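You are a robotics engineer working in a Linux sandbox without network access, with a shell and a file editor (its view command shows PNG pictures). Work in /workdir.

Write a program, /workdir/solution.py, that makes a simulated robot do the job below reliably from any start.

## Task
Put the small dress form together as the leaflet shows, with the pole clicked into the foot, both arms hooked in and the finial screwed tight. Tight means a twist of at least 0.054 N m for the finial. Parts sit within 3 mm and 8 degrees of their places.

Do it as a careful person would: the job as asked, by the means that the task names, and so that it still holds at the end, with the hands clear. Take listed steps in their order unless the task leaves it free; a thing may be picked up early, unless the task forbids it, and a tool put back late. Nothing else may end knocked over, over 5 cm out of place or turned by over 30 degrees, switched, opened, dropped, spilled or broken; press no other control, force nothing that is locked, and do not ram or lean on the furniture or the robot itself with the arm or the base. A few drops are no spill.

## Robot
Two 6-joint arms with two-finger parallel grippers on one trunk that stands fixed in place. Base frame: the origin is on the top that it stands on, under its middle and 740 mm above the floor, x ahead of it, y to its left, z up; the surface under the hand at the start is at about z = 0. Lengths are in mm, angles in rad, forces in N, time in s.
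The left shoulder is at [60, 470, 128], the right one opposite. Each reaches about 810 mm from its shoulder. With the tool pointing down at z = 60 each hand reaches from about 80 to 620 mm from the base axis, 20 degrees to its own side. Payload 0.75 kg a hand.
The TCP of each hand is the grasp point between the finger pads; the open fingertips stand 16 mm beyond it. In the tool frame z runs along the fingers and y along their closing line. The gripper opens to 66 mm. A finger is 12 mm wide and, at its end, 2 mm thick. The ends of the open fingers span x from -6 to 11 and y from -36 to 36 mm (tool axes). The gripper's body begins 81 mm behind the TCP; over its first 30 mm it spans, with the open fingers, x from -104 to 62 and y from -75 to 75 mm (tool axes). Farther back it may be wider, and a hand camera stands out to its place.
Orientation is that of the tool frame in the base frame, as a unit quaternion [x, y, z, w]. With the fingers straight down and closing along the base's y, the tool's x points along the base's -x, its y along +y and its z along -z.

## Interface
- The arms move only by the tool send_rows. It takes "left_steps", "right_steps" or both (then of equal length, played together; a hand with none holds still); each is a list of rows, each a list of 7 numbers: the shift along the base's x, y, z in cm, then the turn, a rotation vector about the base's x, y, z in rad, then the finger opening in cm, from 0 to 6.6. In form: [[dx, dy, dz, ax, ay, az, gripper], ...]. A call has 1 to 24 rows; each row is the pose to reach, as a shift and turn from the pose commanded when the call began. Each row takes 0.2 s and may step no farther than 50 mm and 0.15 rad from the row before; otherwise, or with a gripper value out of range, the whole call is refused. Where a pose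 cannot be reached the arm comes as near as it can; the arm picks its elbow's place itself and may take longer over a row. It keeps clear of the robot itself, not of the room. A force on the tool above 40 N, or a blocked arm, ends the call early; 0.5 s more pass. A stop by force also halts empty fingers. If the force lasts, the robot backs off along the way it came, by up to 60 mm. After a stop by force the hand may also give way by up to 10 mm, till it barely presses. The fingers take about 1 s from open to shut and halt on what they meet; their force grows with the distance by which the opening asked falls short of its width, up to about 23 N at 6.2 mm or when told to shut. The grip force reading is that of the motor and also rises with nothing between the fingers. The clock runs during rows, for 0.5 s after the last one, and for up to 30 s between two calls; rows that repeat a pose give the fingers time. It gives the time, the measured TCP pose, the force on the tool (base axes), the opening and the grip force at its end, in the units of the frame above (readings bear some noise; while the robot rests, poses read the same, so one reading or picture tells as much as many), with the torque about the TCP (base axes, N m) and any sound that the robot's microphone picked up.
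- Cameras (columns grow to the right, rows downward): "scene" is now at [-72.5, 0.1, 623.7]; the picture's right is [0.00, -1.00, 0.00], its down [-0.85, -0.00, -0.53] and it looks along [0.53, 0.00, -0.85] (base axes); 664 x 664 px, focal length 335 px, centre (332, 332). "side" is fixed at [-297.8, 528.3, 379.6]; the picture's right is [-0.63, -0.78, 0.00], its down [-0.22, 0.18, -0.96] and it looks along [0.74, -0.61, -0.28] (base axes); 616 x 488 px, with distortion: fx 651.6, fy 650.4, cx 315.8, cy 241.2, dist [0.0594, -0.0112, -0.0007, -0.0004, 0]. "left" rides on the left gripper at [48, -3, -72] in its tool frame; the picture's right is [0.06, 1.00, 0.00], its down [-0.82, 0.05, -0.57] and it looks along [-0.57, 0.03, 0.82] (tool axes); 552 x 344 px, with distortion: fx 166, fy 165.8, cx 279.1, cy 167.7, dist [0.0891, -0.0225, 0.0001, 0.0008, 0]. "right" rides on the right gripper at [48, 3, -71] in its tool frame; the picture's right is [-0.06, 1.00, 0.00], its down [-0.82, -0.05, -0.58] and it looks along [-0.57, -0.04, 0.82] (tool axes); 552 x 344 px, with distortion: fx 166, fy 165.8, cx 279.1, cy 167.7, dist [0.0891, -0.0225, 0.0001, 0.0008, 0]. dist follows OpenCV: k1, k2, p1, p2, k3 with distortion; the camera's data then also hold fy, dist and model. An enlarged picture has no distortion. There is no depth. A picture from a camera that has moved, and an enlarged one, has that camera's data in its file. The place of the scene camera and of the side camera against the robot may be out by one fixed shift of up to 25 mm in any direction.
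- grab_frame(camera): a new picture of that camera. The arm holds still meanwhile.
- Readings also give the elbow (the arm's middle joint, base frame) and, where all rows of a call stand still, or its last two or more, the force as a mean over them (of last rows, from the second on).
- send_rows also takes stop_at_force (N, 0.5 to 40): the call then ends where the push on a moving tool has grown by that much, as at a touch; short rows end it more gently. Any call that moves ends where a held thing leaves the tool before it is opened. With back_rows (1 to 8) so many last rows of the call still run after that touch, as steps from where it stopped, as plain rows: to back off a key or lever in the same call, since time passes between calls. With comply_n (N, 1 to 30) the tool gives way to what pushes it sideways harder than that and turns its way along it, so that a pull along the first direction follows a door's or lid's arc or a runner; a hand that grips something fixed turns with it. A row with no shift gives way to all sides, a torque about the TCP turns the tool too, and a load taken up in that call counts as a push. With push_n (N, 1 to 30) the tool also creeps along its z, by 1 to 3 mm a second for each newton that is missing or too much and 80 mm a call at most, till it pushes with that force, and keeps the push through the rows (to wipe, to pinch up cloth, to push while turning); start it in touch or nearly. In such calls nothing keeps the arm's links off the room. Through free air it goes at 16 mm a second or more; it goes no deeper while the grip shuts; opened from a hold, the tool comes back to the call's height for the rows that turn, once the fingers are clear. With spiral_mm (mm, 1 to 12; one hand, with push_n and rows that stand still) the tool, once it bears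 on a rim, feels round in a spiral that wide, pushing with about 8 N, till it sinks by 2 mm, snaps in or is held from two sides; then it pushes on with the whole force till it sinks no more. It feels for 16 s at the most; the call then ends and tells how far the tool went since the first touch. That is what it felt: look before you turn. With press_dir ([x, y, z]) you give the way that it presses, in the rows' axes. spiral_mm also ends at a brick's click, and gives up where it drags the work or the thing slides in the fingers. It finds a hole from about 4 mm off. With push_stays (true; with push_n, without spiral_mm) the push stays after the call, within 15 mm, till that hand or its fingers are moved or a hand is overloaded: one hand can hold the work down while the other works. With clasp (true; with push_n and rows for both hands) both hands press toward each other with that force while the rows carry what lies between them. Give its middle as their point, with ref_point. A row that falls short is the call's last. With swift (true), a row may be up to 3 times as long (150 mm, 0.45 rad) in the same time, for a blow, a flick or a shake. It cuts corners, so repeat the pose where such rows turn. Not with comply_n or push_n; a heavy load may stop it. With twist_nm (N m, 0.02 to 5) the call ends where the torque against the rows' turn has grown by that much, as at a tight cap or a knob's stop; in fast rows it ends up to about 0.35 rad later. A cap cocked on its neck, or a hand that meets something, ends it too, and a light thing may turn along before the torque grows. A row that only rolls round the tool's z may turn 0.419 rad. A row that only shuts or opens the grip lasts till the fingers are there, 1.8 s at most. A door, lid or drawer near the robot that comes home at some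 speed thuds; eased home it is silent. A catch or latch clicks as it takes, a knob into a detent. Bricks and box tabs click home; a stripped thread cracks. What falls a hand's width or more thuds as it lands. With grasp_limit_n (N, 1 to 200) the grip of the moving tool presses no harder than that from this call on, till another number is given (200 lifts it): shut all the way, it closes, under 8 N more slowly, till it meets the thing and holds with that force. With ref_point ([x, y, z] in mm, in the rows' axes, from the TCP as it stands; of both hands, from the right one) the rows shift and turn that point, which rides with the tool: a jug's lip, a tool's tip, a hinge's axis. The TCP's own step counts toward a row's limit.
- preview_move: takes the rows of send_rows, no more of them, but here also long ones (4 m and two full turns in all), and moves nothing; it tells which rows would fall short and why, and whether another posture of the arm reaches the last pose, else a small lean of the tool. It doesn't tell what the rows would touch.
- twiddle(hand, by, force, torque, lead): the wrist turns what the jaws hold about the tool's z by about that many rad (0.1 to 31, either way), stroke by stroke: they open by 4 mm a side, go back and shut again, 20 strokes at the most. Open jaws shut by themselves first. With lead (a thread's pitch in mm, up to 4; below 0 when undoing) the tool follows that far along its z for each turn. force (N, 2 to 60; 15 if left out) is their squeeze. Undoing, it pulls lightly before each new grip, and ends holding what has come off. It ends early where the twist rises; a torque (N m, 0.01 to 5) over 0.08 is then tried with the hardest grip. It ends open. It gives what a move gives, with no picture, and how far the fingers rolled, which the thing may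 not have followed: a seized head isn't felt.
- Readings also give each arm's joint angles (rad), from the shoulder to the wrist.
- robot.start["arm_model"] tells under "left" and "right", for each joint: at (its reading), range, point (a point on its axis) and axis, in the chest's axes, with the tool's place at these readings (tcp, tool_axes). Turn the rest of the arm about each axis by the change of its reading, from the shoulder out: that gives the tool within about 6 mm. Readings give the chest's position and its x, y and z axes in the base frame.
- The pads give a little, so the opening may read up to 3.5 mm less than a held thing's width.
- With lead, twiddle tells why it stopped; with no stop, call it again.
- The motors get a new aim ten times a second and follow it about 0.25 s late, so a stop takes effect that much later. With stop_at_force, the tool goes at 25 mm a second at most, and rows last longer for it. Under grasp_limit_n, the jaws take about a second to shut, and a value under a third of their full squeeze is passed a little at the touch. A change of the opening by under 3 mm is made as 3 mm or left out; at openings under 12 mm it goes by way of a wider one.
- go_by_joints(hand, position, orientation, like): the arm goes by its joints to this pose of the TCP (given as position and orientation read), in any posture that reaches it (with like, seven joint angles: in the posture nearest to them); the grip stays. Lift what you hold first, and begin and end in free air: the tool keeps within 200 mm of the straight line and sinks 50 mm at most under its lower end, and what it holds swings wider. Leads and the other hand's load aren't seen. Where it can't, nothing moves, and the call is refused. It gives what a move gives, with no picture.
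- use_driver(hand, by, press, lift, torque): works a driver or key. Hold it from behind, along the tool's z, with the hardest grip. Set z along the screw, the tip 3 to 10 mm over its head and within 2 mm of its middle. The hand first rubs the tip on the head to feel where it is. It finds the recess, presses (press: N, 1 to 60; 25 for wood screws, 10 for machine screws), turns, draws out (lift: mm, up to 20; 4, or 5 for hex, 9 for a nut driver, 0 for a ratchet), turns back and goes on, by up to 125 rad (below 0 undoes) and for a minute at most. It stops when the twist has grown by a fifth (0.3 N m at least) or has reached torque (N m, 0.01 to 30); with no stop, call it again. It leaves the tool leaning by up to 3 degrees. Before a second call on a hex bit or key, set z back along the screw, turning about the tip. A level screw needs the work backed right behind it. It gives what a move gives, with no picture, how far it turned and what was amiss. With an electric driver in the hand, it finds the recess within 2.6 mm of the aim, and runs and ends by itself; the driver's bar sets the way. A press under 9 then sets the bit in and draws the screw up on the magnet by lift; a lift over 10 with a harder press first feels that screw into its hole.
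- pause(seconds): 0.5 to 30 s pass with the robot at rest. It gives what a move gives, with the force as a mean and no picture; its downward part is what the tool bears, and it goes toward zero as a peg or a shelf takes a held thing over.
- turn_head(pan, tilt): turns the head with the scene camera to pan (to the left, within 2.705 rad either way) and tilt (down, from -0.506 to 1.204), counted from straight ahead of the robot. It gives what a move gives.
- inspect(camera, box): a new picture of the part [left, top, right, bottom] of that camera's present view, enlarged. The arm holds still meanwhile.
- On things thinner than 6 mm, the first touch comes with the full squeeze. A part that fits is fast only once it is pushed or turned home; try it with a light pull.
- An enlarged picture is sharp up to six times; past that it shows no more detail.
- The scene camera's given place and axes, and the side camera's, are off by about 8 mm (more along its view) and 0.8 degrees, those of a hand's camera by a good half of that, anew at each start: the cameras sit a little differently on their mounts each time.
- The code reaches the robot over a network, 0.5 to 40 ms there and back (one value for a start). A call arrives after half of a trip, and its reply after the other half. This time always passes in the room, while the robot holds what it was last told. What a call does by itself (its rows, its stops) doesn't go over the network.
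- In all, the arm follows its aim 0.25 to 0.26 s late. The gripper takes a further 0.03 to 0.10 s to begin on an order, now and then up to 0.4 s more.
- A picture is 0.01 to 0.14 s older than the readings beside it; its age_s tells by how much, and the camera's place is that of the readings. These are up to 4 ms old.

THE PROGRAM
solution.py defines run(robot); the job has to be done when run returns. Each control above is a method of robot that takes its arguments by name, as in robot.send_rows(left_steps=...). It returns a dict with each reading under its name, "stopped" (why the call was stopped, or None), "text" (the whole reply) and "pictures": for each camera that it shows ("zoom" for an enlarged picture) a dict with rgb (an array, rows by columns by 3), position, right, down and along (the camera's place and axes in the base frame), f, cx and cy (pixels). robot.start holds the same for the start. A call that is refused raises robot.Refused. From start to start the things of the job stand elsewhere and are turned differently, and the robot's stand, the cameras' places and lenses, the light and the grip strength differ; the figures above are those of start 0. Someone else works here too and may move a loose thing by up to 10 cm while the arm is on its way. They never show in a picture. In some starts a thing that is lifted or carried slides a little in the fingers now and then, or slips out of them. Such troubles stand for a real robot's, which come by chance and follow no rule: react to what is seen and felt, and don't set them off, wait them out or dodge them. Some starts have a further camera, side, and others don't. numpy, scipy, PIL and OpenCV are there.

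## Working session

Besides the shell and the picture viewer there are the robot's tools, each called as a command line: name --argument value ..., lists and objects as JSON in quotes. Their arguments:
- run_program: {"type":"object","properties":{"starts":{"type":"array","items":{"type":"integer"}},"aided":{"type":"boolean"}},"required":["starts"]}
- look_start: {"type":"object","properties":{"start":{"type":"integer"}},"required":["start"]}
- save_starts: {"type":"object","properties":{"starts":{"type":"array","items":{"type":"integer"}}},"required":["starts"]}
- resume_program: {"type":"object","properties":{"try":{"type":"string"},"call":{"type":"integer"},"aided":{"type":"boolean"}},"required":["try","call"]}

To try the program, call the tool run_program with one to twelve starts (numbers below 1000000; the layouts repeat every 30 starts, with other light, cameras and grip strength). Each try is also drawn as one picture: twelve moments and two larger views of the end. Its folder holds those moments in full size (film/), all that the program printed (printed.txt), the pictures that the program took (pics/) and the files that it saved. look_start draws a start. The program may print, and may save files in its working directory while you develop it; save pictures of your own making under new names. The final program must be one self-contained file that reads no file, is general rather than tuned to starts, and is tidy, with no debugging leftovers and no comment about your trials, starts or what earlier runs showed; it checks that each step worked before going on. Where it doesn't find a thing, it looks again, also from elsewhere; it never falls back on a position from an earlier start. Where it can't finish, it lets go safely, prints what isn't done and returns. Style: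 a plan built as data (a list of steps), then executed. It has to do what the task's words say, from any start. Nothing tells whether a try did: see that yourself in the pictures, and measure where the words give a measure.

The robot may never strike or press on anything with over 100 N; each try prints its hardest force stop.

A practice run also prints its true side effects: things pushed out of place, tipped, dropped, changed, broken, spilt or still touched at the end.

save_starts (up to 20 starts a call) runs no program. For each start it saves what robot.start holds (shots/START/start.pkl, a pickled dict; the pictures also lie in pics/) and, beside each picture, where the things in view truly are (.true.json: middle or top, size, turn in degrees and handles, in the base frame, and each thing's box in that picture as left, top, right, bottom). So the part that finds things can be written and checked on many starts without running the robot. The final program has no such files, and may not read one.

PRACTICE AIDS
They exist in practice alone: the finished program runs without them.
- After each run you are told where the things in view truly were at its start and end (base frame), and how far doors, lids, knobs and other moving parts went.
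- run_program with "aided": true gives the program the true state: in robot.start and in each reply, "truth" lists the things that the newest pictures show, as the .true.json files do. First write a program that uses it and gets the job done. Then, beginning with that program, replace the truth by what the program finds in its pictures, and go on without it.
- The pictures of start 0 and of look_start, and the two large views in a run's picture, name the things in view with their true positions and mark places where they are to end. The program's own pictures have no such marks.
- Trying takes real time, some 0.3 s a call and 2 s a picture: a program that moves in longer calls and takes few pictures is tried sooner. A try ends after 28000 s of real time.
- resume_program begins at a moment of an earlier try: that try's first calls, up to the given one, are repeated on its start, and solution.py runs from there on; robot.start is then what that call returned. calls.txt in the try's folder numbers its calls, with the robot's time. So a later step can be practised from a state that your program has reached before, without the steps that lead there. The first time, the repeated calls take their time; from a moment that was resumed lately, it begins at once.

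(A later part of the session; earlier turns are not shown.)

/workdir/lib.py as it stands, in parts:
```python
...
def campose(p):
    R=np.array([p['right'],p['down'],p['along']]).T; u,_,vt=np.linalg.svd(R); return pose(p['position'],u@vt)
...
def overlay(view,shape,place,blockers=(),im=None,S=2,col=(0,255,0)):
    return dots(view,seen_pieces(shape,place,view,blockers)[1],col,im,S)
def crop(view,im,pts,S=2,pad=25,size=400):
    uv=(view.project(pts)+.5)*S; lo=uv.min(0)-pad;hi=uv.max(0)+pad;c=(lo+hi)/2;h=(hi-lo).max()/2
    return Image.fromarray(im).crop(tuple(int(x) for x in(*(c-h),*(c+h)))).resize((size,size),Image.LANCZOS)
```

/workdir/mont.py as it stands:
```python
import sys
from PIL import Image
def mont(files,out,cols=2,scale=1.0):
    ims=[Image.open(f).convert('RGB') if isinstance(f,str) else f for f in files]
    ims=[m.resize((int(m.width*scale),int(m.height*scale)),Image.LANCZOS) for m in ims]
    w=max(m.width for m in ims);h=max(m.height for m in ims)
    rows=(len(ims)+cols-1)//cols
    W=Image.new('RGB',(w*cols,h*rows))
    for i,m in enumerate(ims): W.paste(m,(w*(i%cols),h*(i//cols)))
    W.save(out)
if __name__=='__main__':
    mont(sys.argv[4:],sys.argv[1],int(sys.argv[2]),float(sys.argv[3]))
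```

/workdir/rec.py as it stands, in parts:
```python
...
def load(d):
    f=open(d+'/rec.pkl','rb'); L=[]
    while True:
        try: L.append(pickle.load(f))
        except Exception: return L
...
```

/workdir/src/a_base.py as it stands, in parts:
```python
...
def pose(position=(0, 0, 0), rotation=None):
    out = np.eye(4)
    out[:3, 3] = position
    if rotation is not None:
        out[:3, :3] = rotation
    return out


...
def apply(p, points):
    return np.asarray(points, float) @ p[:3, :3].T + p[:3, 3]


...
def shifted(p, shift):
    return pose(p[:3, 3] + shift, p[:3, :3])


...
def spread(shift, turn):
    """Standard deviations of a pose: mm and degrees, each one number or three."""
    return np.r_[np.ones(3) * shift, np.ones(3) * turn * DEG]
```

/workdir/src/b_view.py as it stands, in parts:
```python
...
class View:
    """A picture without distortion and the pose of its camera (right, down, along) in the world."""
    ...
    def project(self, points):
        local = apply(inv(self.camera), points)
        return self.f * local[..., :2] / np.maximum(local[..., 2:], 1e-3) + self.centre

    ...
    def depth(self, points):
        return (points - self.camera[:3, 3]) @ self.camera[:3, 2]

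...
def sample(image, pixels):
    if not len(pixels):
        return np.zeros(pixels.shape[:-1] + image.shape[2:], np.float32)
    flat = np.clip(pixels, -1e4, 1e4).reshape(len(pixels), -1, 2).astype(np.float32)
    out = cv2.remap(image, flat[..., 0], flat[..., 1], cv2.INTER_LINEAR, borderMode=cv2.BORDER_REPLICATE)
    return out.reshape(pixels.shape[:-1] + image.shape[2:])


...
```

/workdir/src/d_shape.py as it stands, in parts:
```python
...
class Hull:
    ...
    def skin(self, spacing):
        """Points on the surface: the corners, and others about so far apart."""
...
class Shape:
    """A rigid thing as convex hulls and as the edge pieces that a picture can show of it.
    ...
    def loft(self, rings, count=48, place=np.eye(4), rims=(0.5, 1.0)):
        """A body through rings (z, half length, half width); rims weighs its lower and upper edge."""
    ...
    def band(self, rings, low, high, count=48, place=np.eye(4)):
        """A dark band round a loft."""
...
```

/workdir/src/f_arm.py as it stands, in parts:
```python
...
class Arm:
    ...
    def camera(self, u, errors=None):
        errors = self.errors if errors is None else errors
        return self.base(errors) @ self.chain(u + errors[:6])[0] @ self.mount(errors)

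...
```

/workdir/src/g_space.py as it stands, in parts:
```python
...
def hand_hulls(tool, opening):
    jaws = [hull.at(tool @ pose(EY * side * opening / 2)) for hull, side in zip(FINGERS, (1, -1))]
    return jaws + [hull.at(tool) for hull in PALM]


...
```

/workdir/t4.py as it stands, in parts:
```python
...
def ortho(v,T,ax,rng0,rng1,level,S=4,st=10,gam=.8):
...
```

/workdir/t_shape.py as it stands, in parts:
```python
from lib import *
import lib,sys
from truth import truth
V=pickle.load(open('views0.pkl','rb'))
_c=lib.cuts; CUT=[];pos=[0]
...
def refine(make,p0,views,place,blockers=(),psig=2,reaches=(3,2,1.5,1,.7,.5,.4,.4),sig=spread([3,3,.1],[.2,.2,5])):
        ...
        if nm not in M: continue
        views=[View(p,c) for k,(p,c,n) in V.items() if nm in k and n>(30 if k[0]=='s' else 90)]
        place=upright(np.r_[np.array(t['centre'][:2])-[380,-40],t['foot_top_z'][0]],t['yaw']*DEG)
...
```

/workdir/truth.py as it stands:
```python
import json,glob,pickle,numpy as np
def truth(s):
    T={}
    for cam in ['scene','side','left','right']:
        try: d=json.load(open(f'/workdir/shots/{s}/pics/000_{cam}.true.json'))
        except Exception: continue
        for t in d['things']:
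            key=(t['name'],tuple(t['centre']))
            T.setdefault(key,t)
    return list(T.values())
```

View /workdir/m1.png

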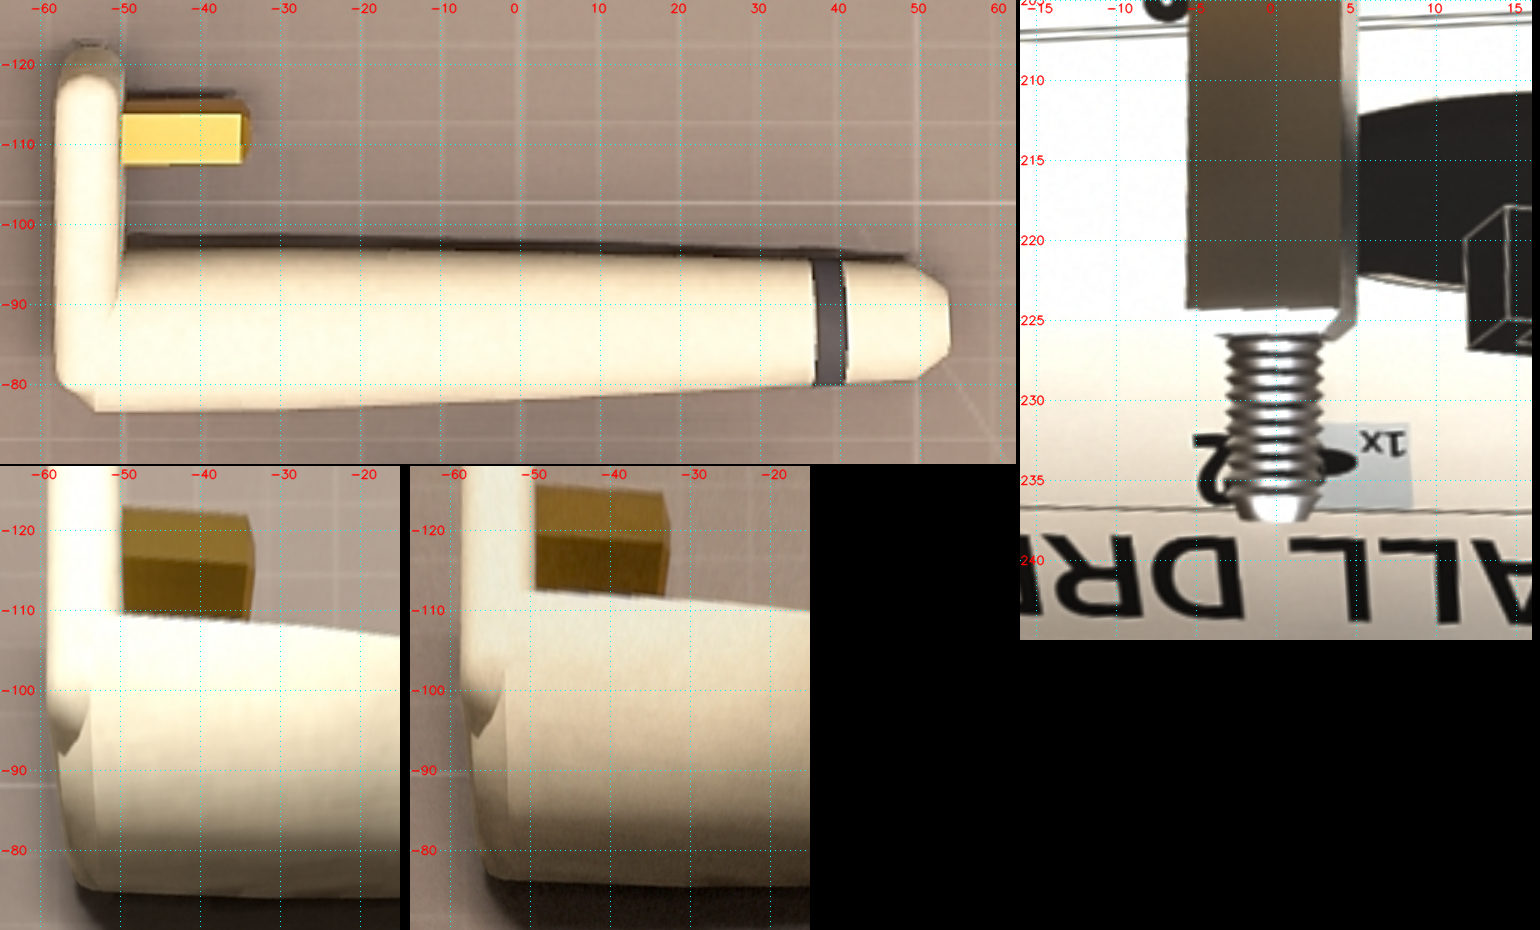

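```bash
cd /workdir && sed -i "s/^from lib import \*/from lib import */; s/^V=pickle.load(open('views0.pkl','rb'))/V0=pickle.load(open('views0.pkl','rb'))/; s/in V.items()/in V0.items()/" t_shape.py && cat > t5.py <<'E'
from t_shape import *
V=pickle.load(open('runs/014_start3/v.pkl','rb')); G=lambda *k:View(*V[k][:2])
print([k for k in V0 if 'arm' in k or 'fin' in k])
def arm(p):
    L,r0,r1,r2,r3,zl,zb0,zb1,bw,xe,pl,pw,zm,rm=p
    limb=[(zl,r3,r3),(zl+4,r2,r2),(zm,rm,rm),(3,r1,r1),(8,r0,r0)]
    at=pose((-L,0,0))
    s=Shape().loft(limb,24,at,rims=(.5,0)).band(limb,zb0,zb1,24,at)
    s.loft([(-L-5,bw,4),(xe-2,bw,4),(xe,bw-2,2.5)],16,pose((0,0,4),np.array([[0,0,1],[1,0,0],[0,1,0.]])),rims=(0,0))
    s.loft([(-pl,pw-1,pw-1),(1-pl,pw,pw),(0,pw,pw)],4,rims=(0,0))
    return s
views=[G('s','brk'),G('s','foot'),G('left','brk',180,45),G('right','brk',180,45)]
R=np.array([[-1,0,0],[0,0,-1],[0,-1,0.]]).T
p,sd,pl,sh,s=refine(arm,[25,5,9.5,7,3.5,-103,-91,-87,6,9,16,3,-30,9.3],views,pose((-112,-50,18),R),sig=spread(3,6))
print(p,'\n',sd,pl,sh)
ims=[crop(v,overlay(v,s,shifted(pl,d),S=3),apply(pl,s.pieces[s.pieces[:,2]>(-120 if i<2 else -20),:3]),3,size=400) for i,(v,d) in enumerate(zip(views,sh))]
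views=[G('s','holder'),G('left','holder',-20,45)]
p,sd,pl,sh,s=refine(lambda p:Shape().loft([(0,p[0],p[0]),(28,p[0],p[0])],4),[12],views,pose((105,135,9)))
print(p,pl[:3,3]); ims+=[crop(v,overlay(v,s,shifted(pl,d),S=3),apply(pl,s.pieces[:,:3]),3,size=400) for v,d in zip(views,sh)]
W=[]
for k in [('hand','left',0),('hand','left',1),('own','left',0),('own','right',1),('hand','right',0),('hand','right',1)]:
    v=G(*k); T,o=V[k][2:]; im=cv2.resize((255*(v.rgb/255)**.6).astype(np.uint8),None,fx=2,fy=2)
    for h in hand_hulls(T,o)[:(6 if k[0]=='hand' else 2)]:
        P=h.corners if k[0]=='hand' else apply(T,apply(inv(T),h.corners)); 
        if k[0]=='own':
            P=h.skin(3); P=P[v.depth(P)>15]
        uv=(v.project(P)*2).astype(np.int32); cv2.polylines(im,[cv2.convexHull(uv)],True,(0,255,0),1,cv2.LINE_AA)
    W.append(Image.fromarray(im).resize((400,400*im.shape[0]//im.shape[1]),Image.LANCZOS))
mont(ims+W,'m1.png',4,1)
E
python t5.py
```

```text
['sc padded arm', 'sc padded arm2', 'sc finial', 'z left finial 0', 'z left finial 35', 'z right padded arm 0', 'z right padded arm 35']
[  24.43    5.28    9.55    6.72    3.72 -103.07  -90.06  -86.02   10.09    9.34   15.83    3.08  -28.7     9.34] 
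 [0.04 0.16 0.03 0.03 0.19 0.09 0.06 0.06 0.22 0.19 0.16 0.03 1.03 0.03] [[  -1.      0.03   -0.   -111.87]
 [  -0.     -0.03   -1.    -49.89]
 [  -0.03   -1.      0.03   18.74]
 [   0.      0.      0.      1.  ]] [[-0.17  0.15 -0.1 ]
 [-0.18  0.14 -0.11]
 [ 0.5  -0.31 -0.33]
 [-0.15  0.02  0.54]]
[13.88] [105.31 135.06   8.93]
```

View /workdir/m1.png

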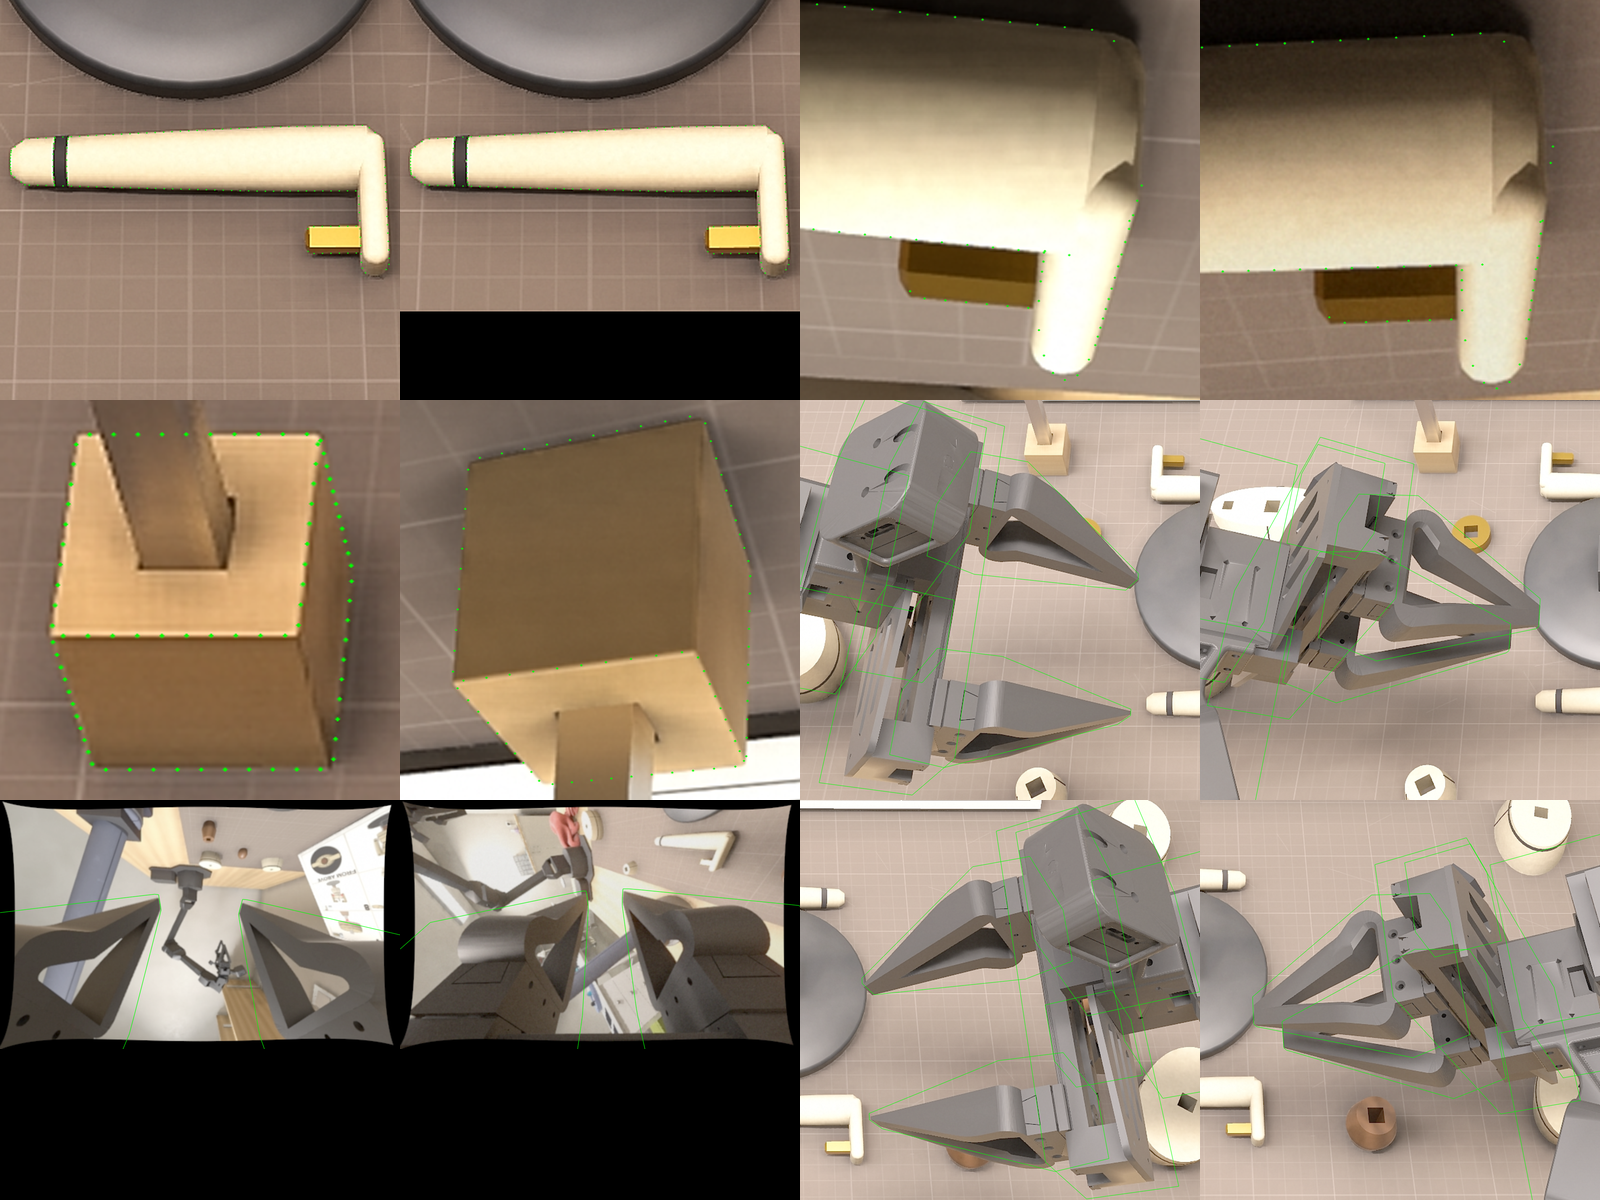

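```bash
cd /workdir && cat > t6.py <<'E'
from t4 import *
ims=[]
for k,y in((('own','left',0),33),(('own','right',0),-33)):
    ims.append(ortho(G(*k),V[k][2],(2,0),(-65,25),(-40,40),y,5,10,.5))
k=('hand','left',1); print(apply(inv(V[k][2]),G(*k).camera[:3,3]),V[k][3]); ims.append(ortho(G(*k),V[k][2],(2,0),(-65,25),(-40,40),15*np.sign(apply(inv(V[k][2]),G(*k).camera[:3,3])[1]),5,10,.5))
for k in(('hand','left',0),('hand','right',0)):
    print(apply(inv(V[k][2]),G(*k).camera[:3,3])); ims.append(ortho(G(*k),V[k][2],(2,1),(-65,25),(-70,70),0,4,10,.5))
k=('own','left',0); ims.append(ortho(G(*k),V[k][2],(2,1),(-65,25),(-70,70),12,4,10,.5))
mont(ims,'m1.png',3,1)
E
python t6.py
```

```text
[-187.45  396.9  -158.5 ] 30.0
[-399.09 -186.78 -163.64]
[-398.91  187.16 -160.72]
```

View /workdir/m1.png

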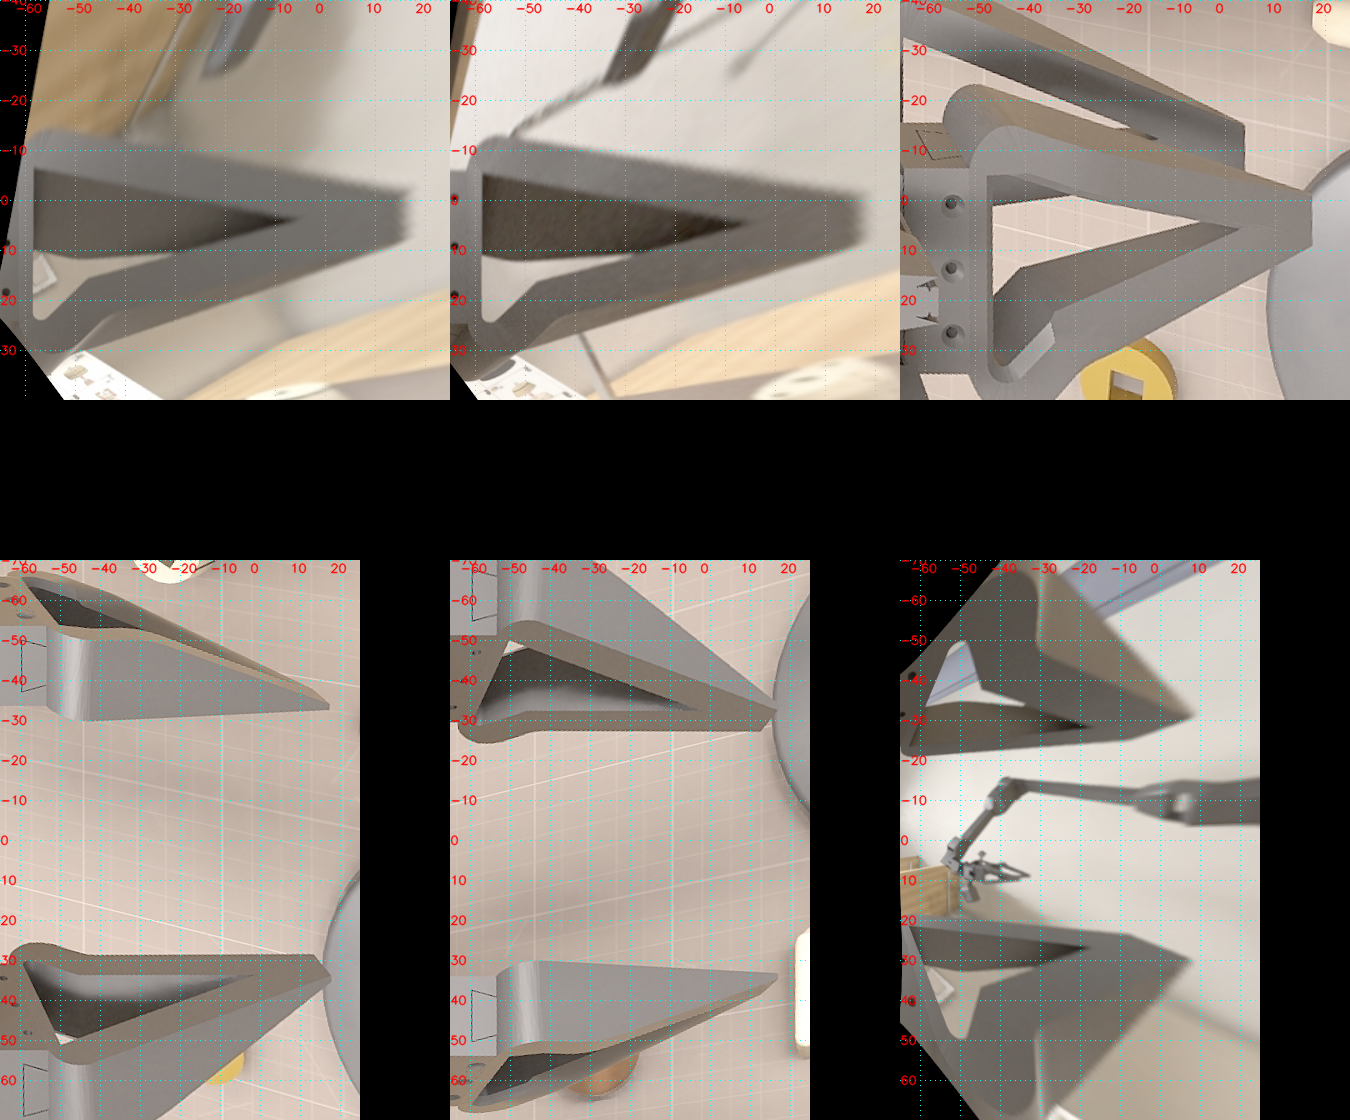

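```bash
cd /workdir
cat > t7.py <<'E'
exec(open('/workdir/lib.py').read())
from truth import truth
C={}
for s in range(0,40):
    r=pickle.load(open(f'shots/{s}/start.pkl','rb')); p=r['pictures']['scene']; v=View(p,campose(p))
    T=json=__import__('json').load(open(f'shots/{s}/pics/000_scene.true.json'))['things']
    f=[t for t in T if 'foot' in t['name']][0]['centre']
    b=np.median(sample(v.log,v.project(np.array([(f[0]+x,f[1]+y,9) for x in range(-130,50,10) for y in range(-300,300,10)]))),0)
    C.setdefault('board',[]).append(b)
    tb=np.median(sample(v.log,v.project(np.array([(f[0]+x,f[1]+y,9) for x in range(-280,-220,10) for y in range(-300,300,10)]))),0); C.setdefault('table',[]).append(tb-b)
    for t in T:
        l,u,rr,d=t['box']
        if t['name'] in('leaflet','brown project board','square pole','padded arm'): continue
        w,h=rr-l,d-u; px=v.log[int(u+h*.25):int(d-h*.25)+1,int(l+w*.2):int(rr-w*.2)+1].reshape(-1,3)
        if len(px): C.setdefault(t['name'],[]).append(np.median(px,0)-b)
for k,c in C.items():
    c=np.array(c); F=np.c_[c.mean(1),c[:,0]-c[:,1],c[:,1]-c[:,2]]; print(k.ljust(16),*[np.percentile(F[:,j],[5,50,95]) for j in range(3)])
E
python t7.py
```

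```text
Traceback (most recent call last):
  File "/workdir/t7.py", line 12, in <module>
    l,u,rr,d=t['box']
             ~^^^^^^^
KeyError: 'box'
```

```bash
cd /workdir && sed -i "s/        l,u,rr,d=t\['box'\]/        if 'box' not in t: continue\n        l,u,rr,d=t['box']/" t7.py && python t7.py
```

```text
board            [4.75 4.86 5.01] [0.1  0.16 0.22] [0.04 0.11 0.15]
table            [0.46 0.52 0.63] [-0.13 -0.03  0.03] [0.09 0.13 0.16]
wooden stem      [-0.56 -0.42 -0.28] [0.17 0.23 0.27] [0.15 0.22 0.29]
hip block        [0.53 0.61 0.75] [-0.17 -0.11 -0.06] [-0.04  0.03  0.06]
waist block      [0.18 0.5  0.63] [-0.14 -0.07 -0.04] [0.03 0.06 0.08]
chest block      [0.43 0.57 0.65] [-0.17 -0.09 -0.04] [-0.02  0.06  0.08]
shoulder block   [0.45 0.53 0.7 ] [-0.14 -0.08 -0.05] [-0.01  0.04  0.07]
neck block       [0.2  0.44 0.59] [-0.14 -0.08 -0.01] [-0.05  0.04  0.12]
neck plate       [-0.45 -0.25  0.1 ] [0.08 0.12 0.15] [0.52 0.61 0.69]
finial           [-0.51 -0.37 -0.26] [0.2  0.22 0.24] [0.17 0.22 0.24]
dress form foot  [-0.55 -0.42 -0.34] [-0.12 -0.11 -0.1 ] [-0.11 -0.1  -0.09]
```

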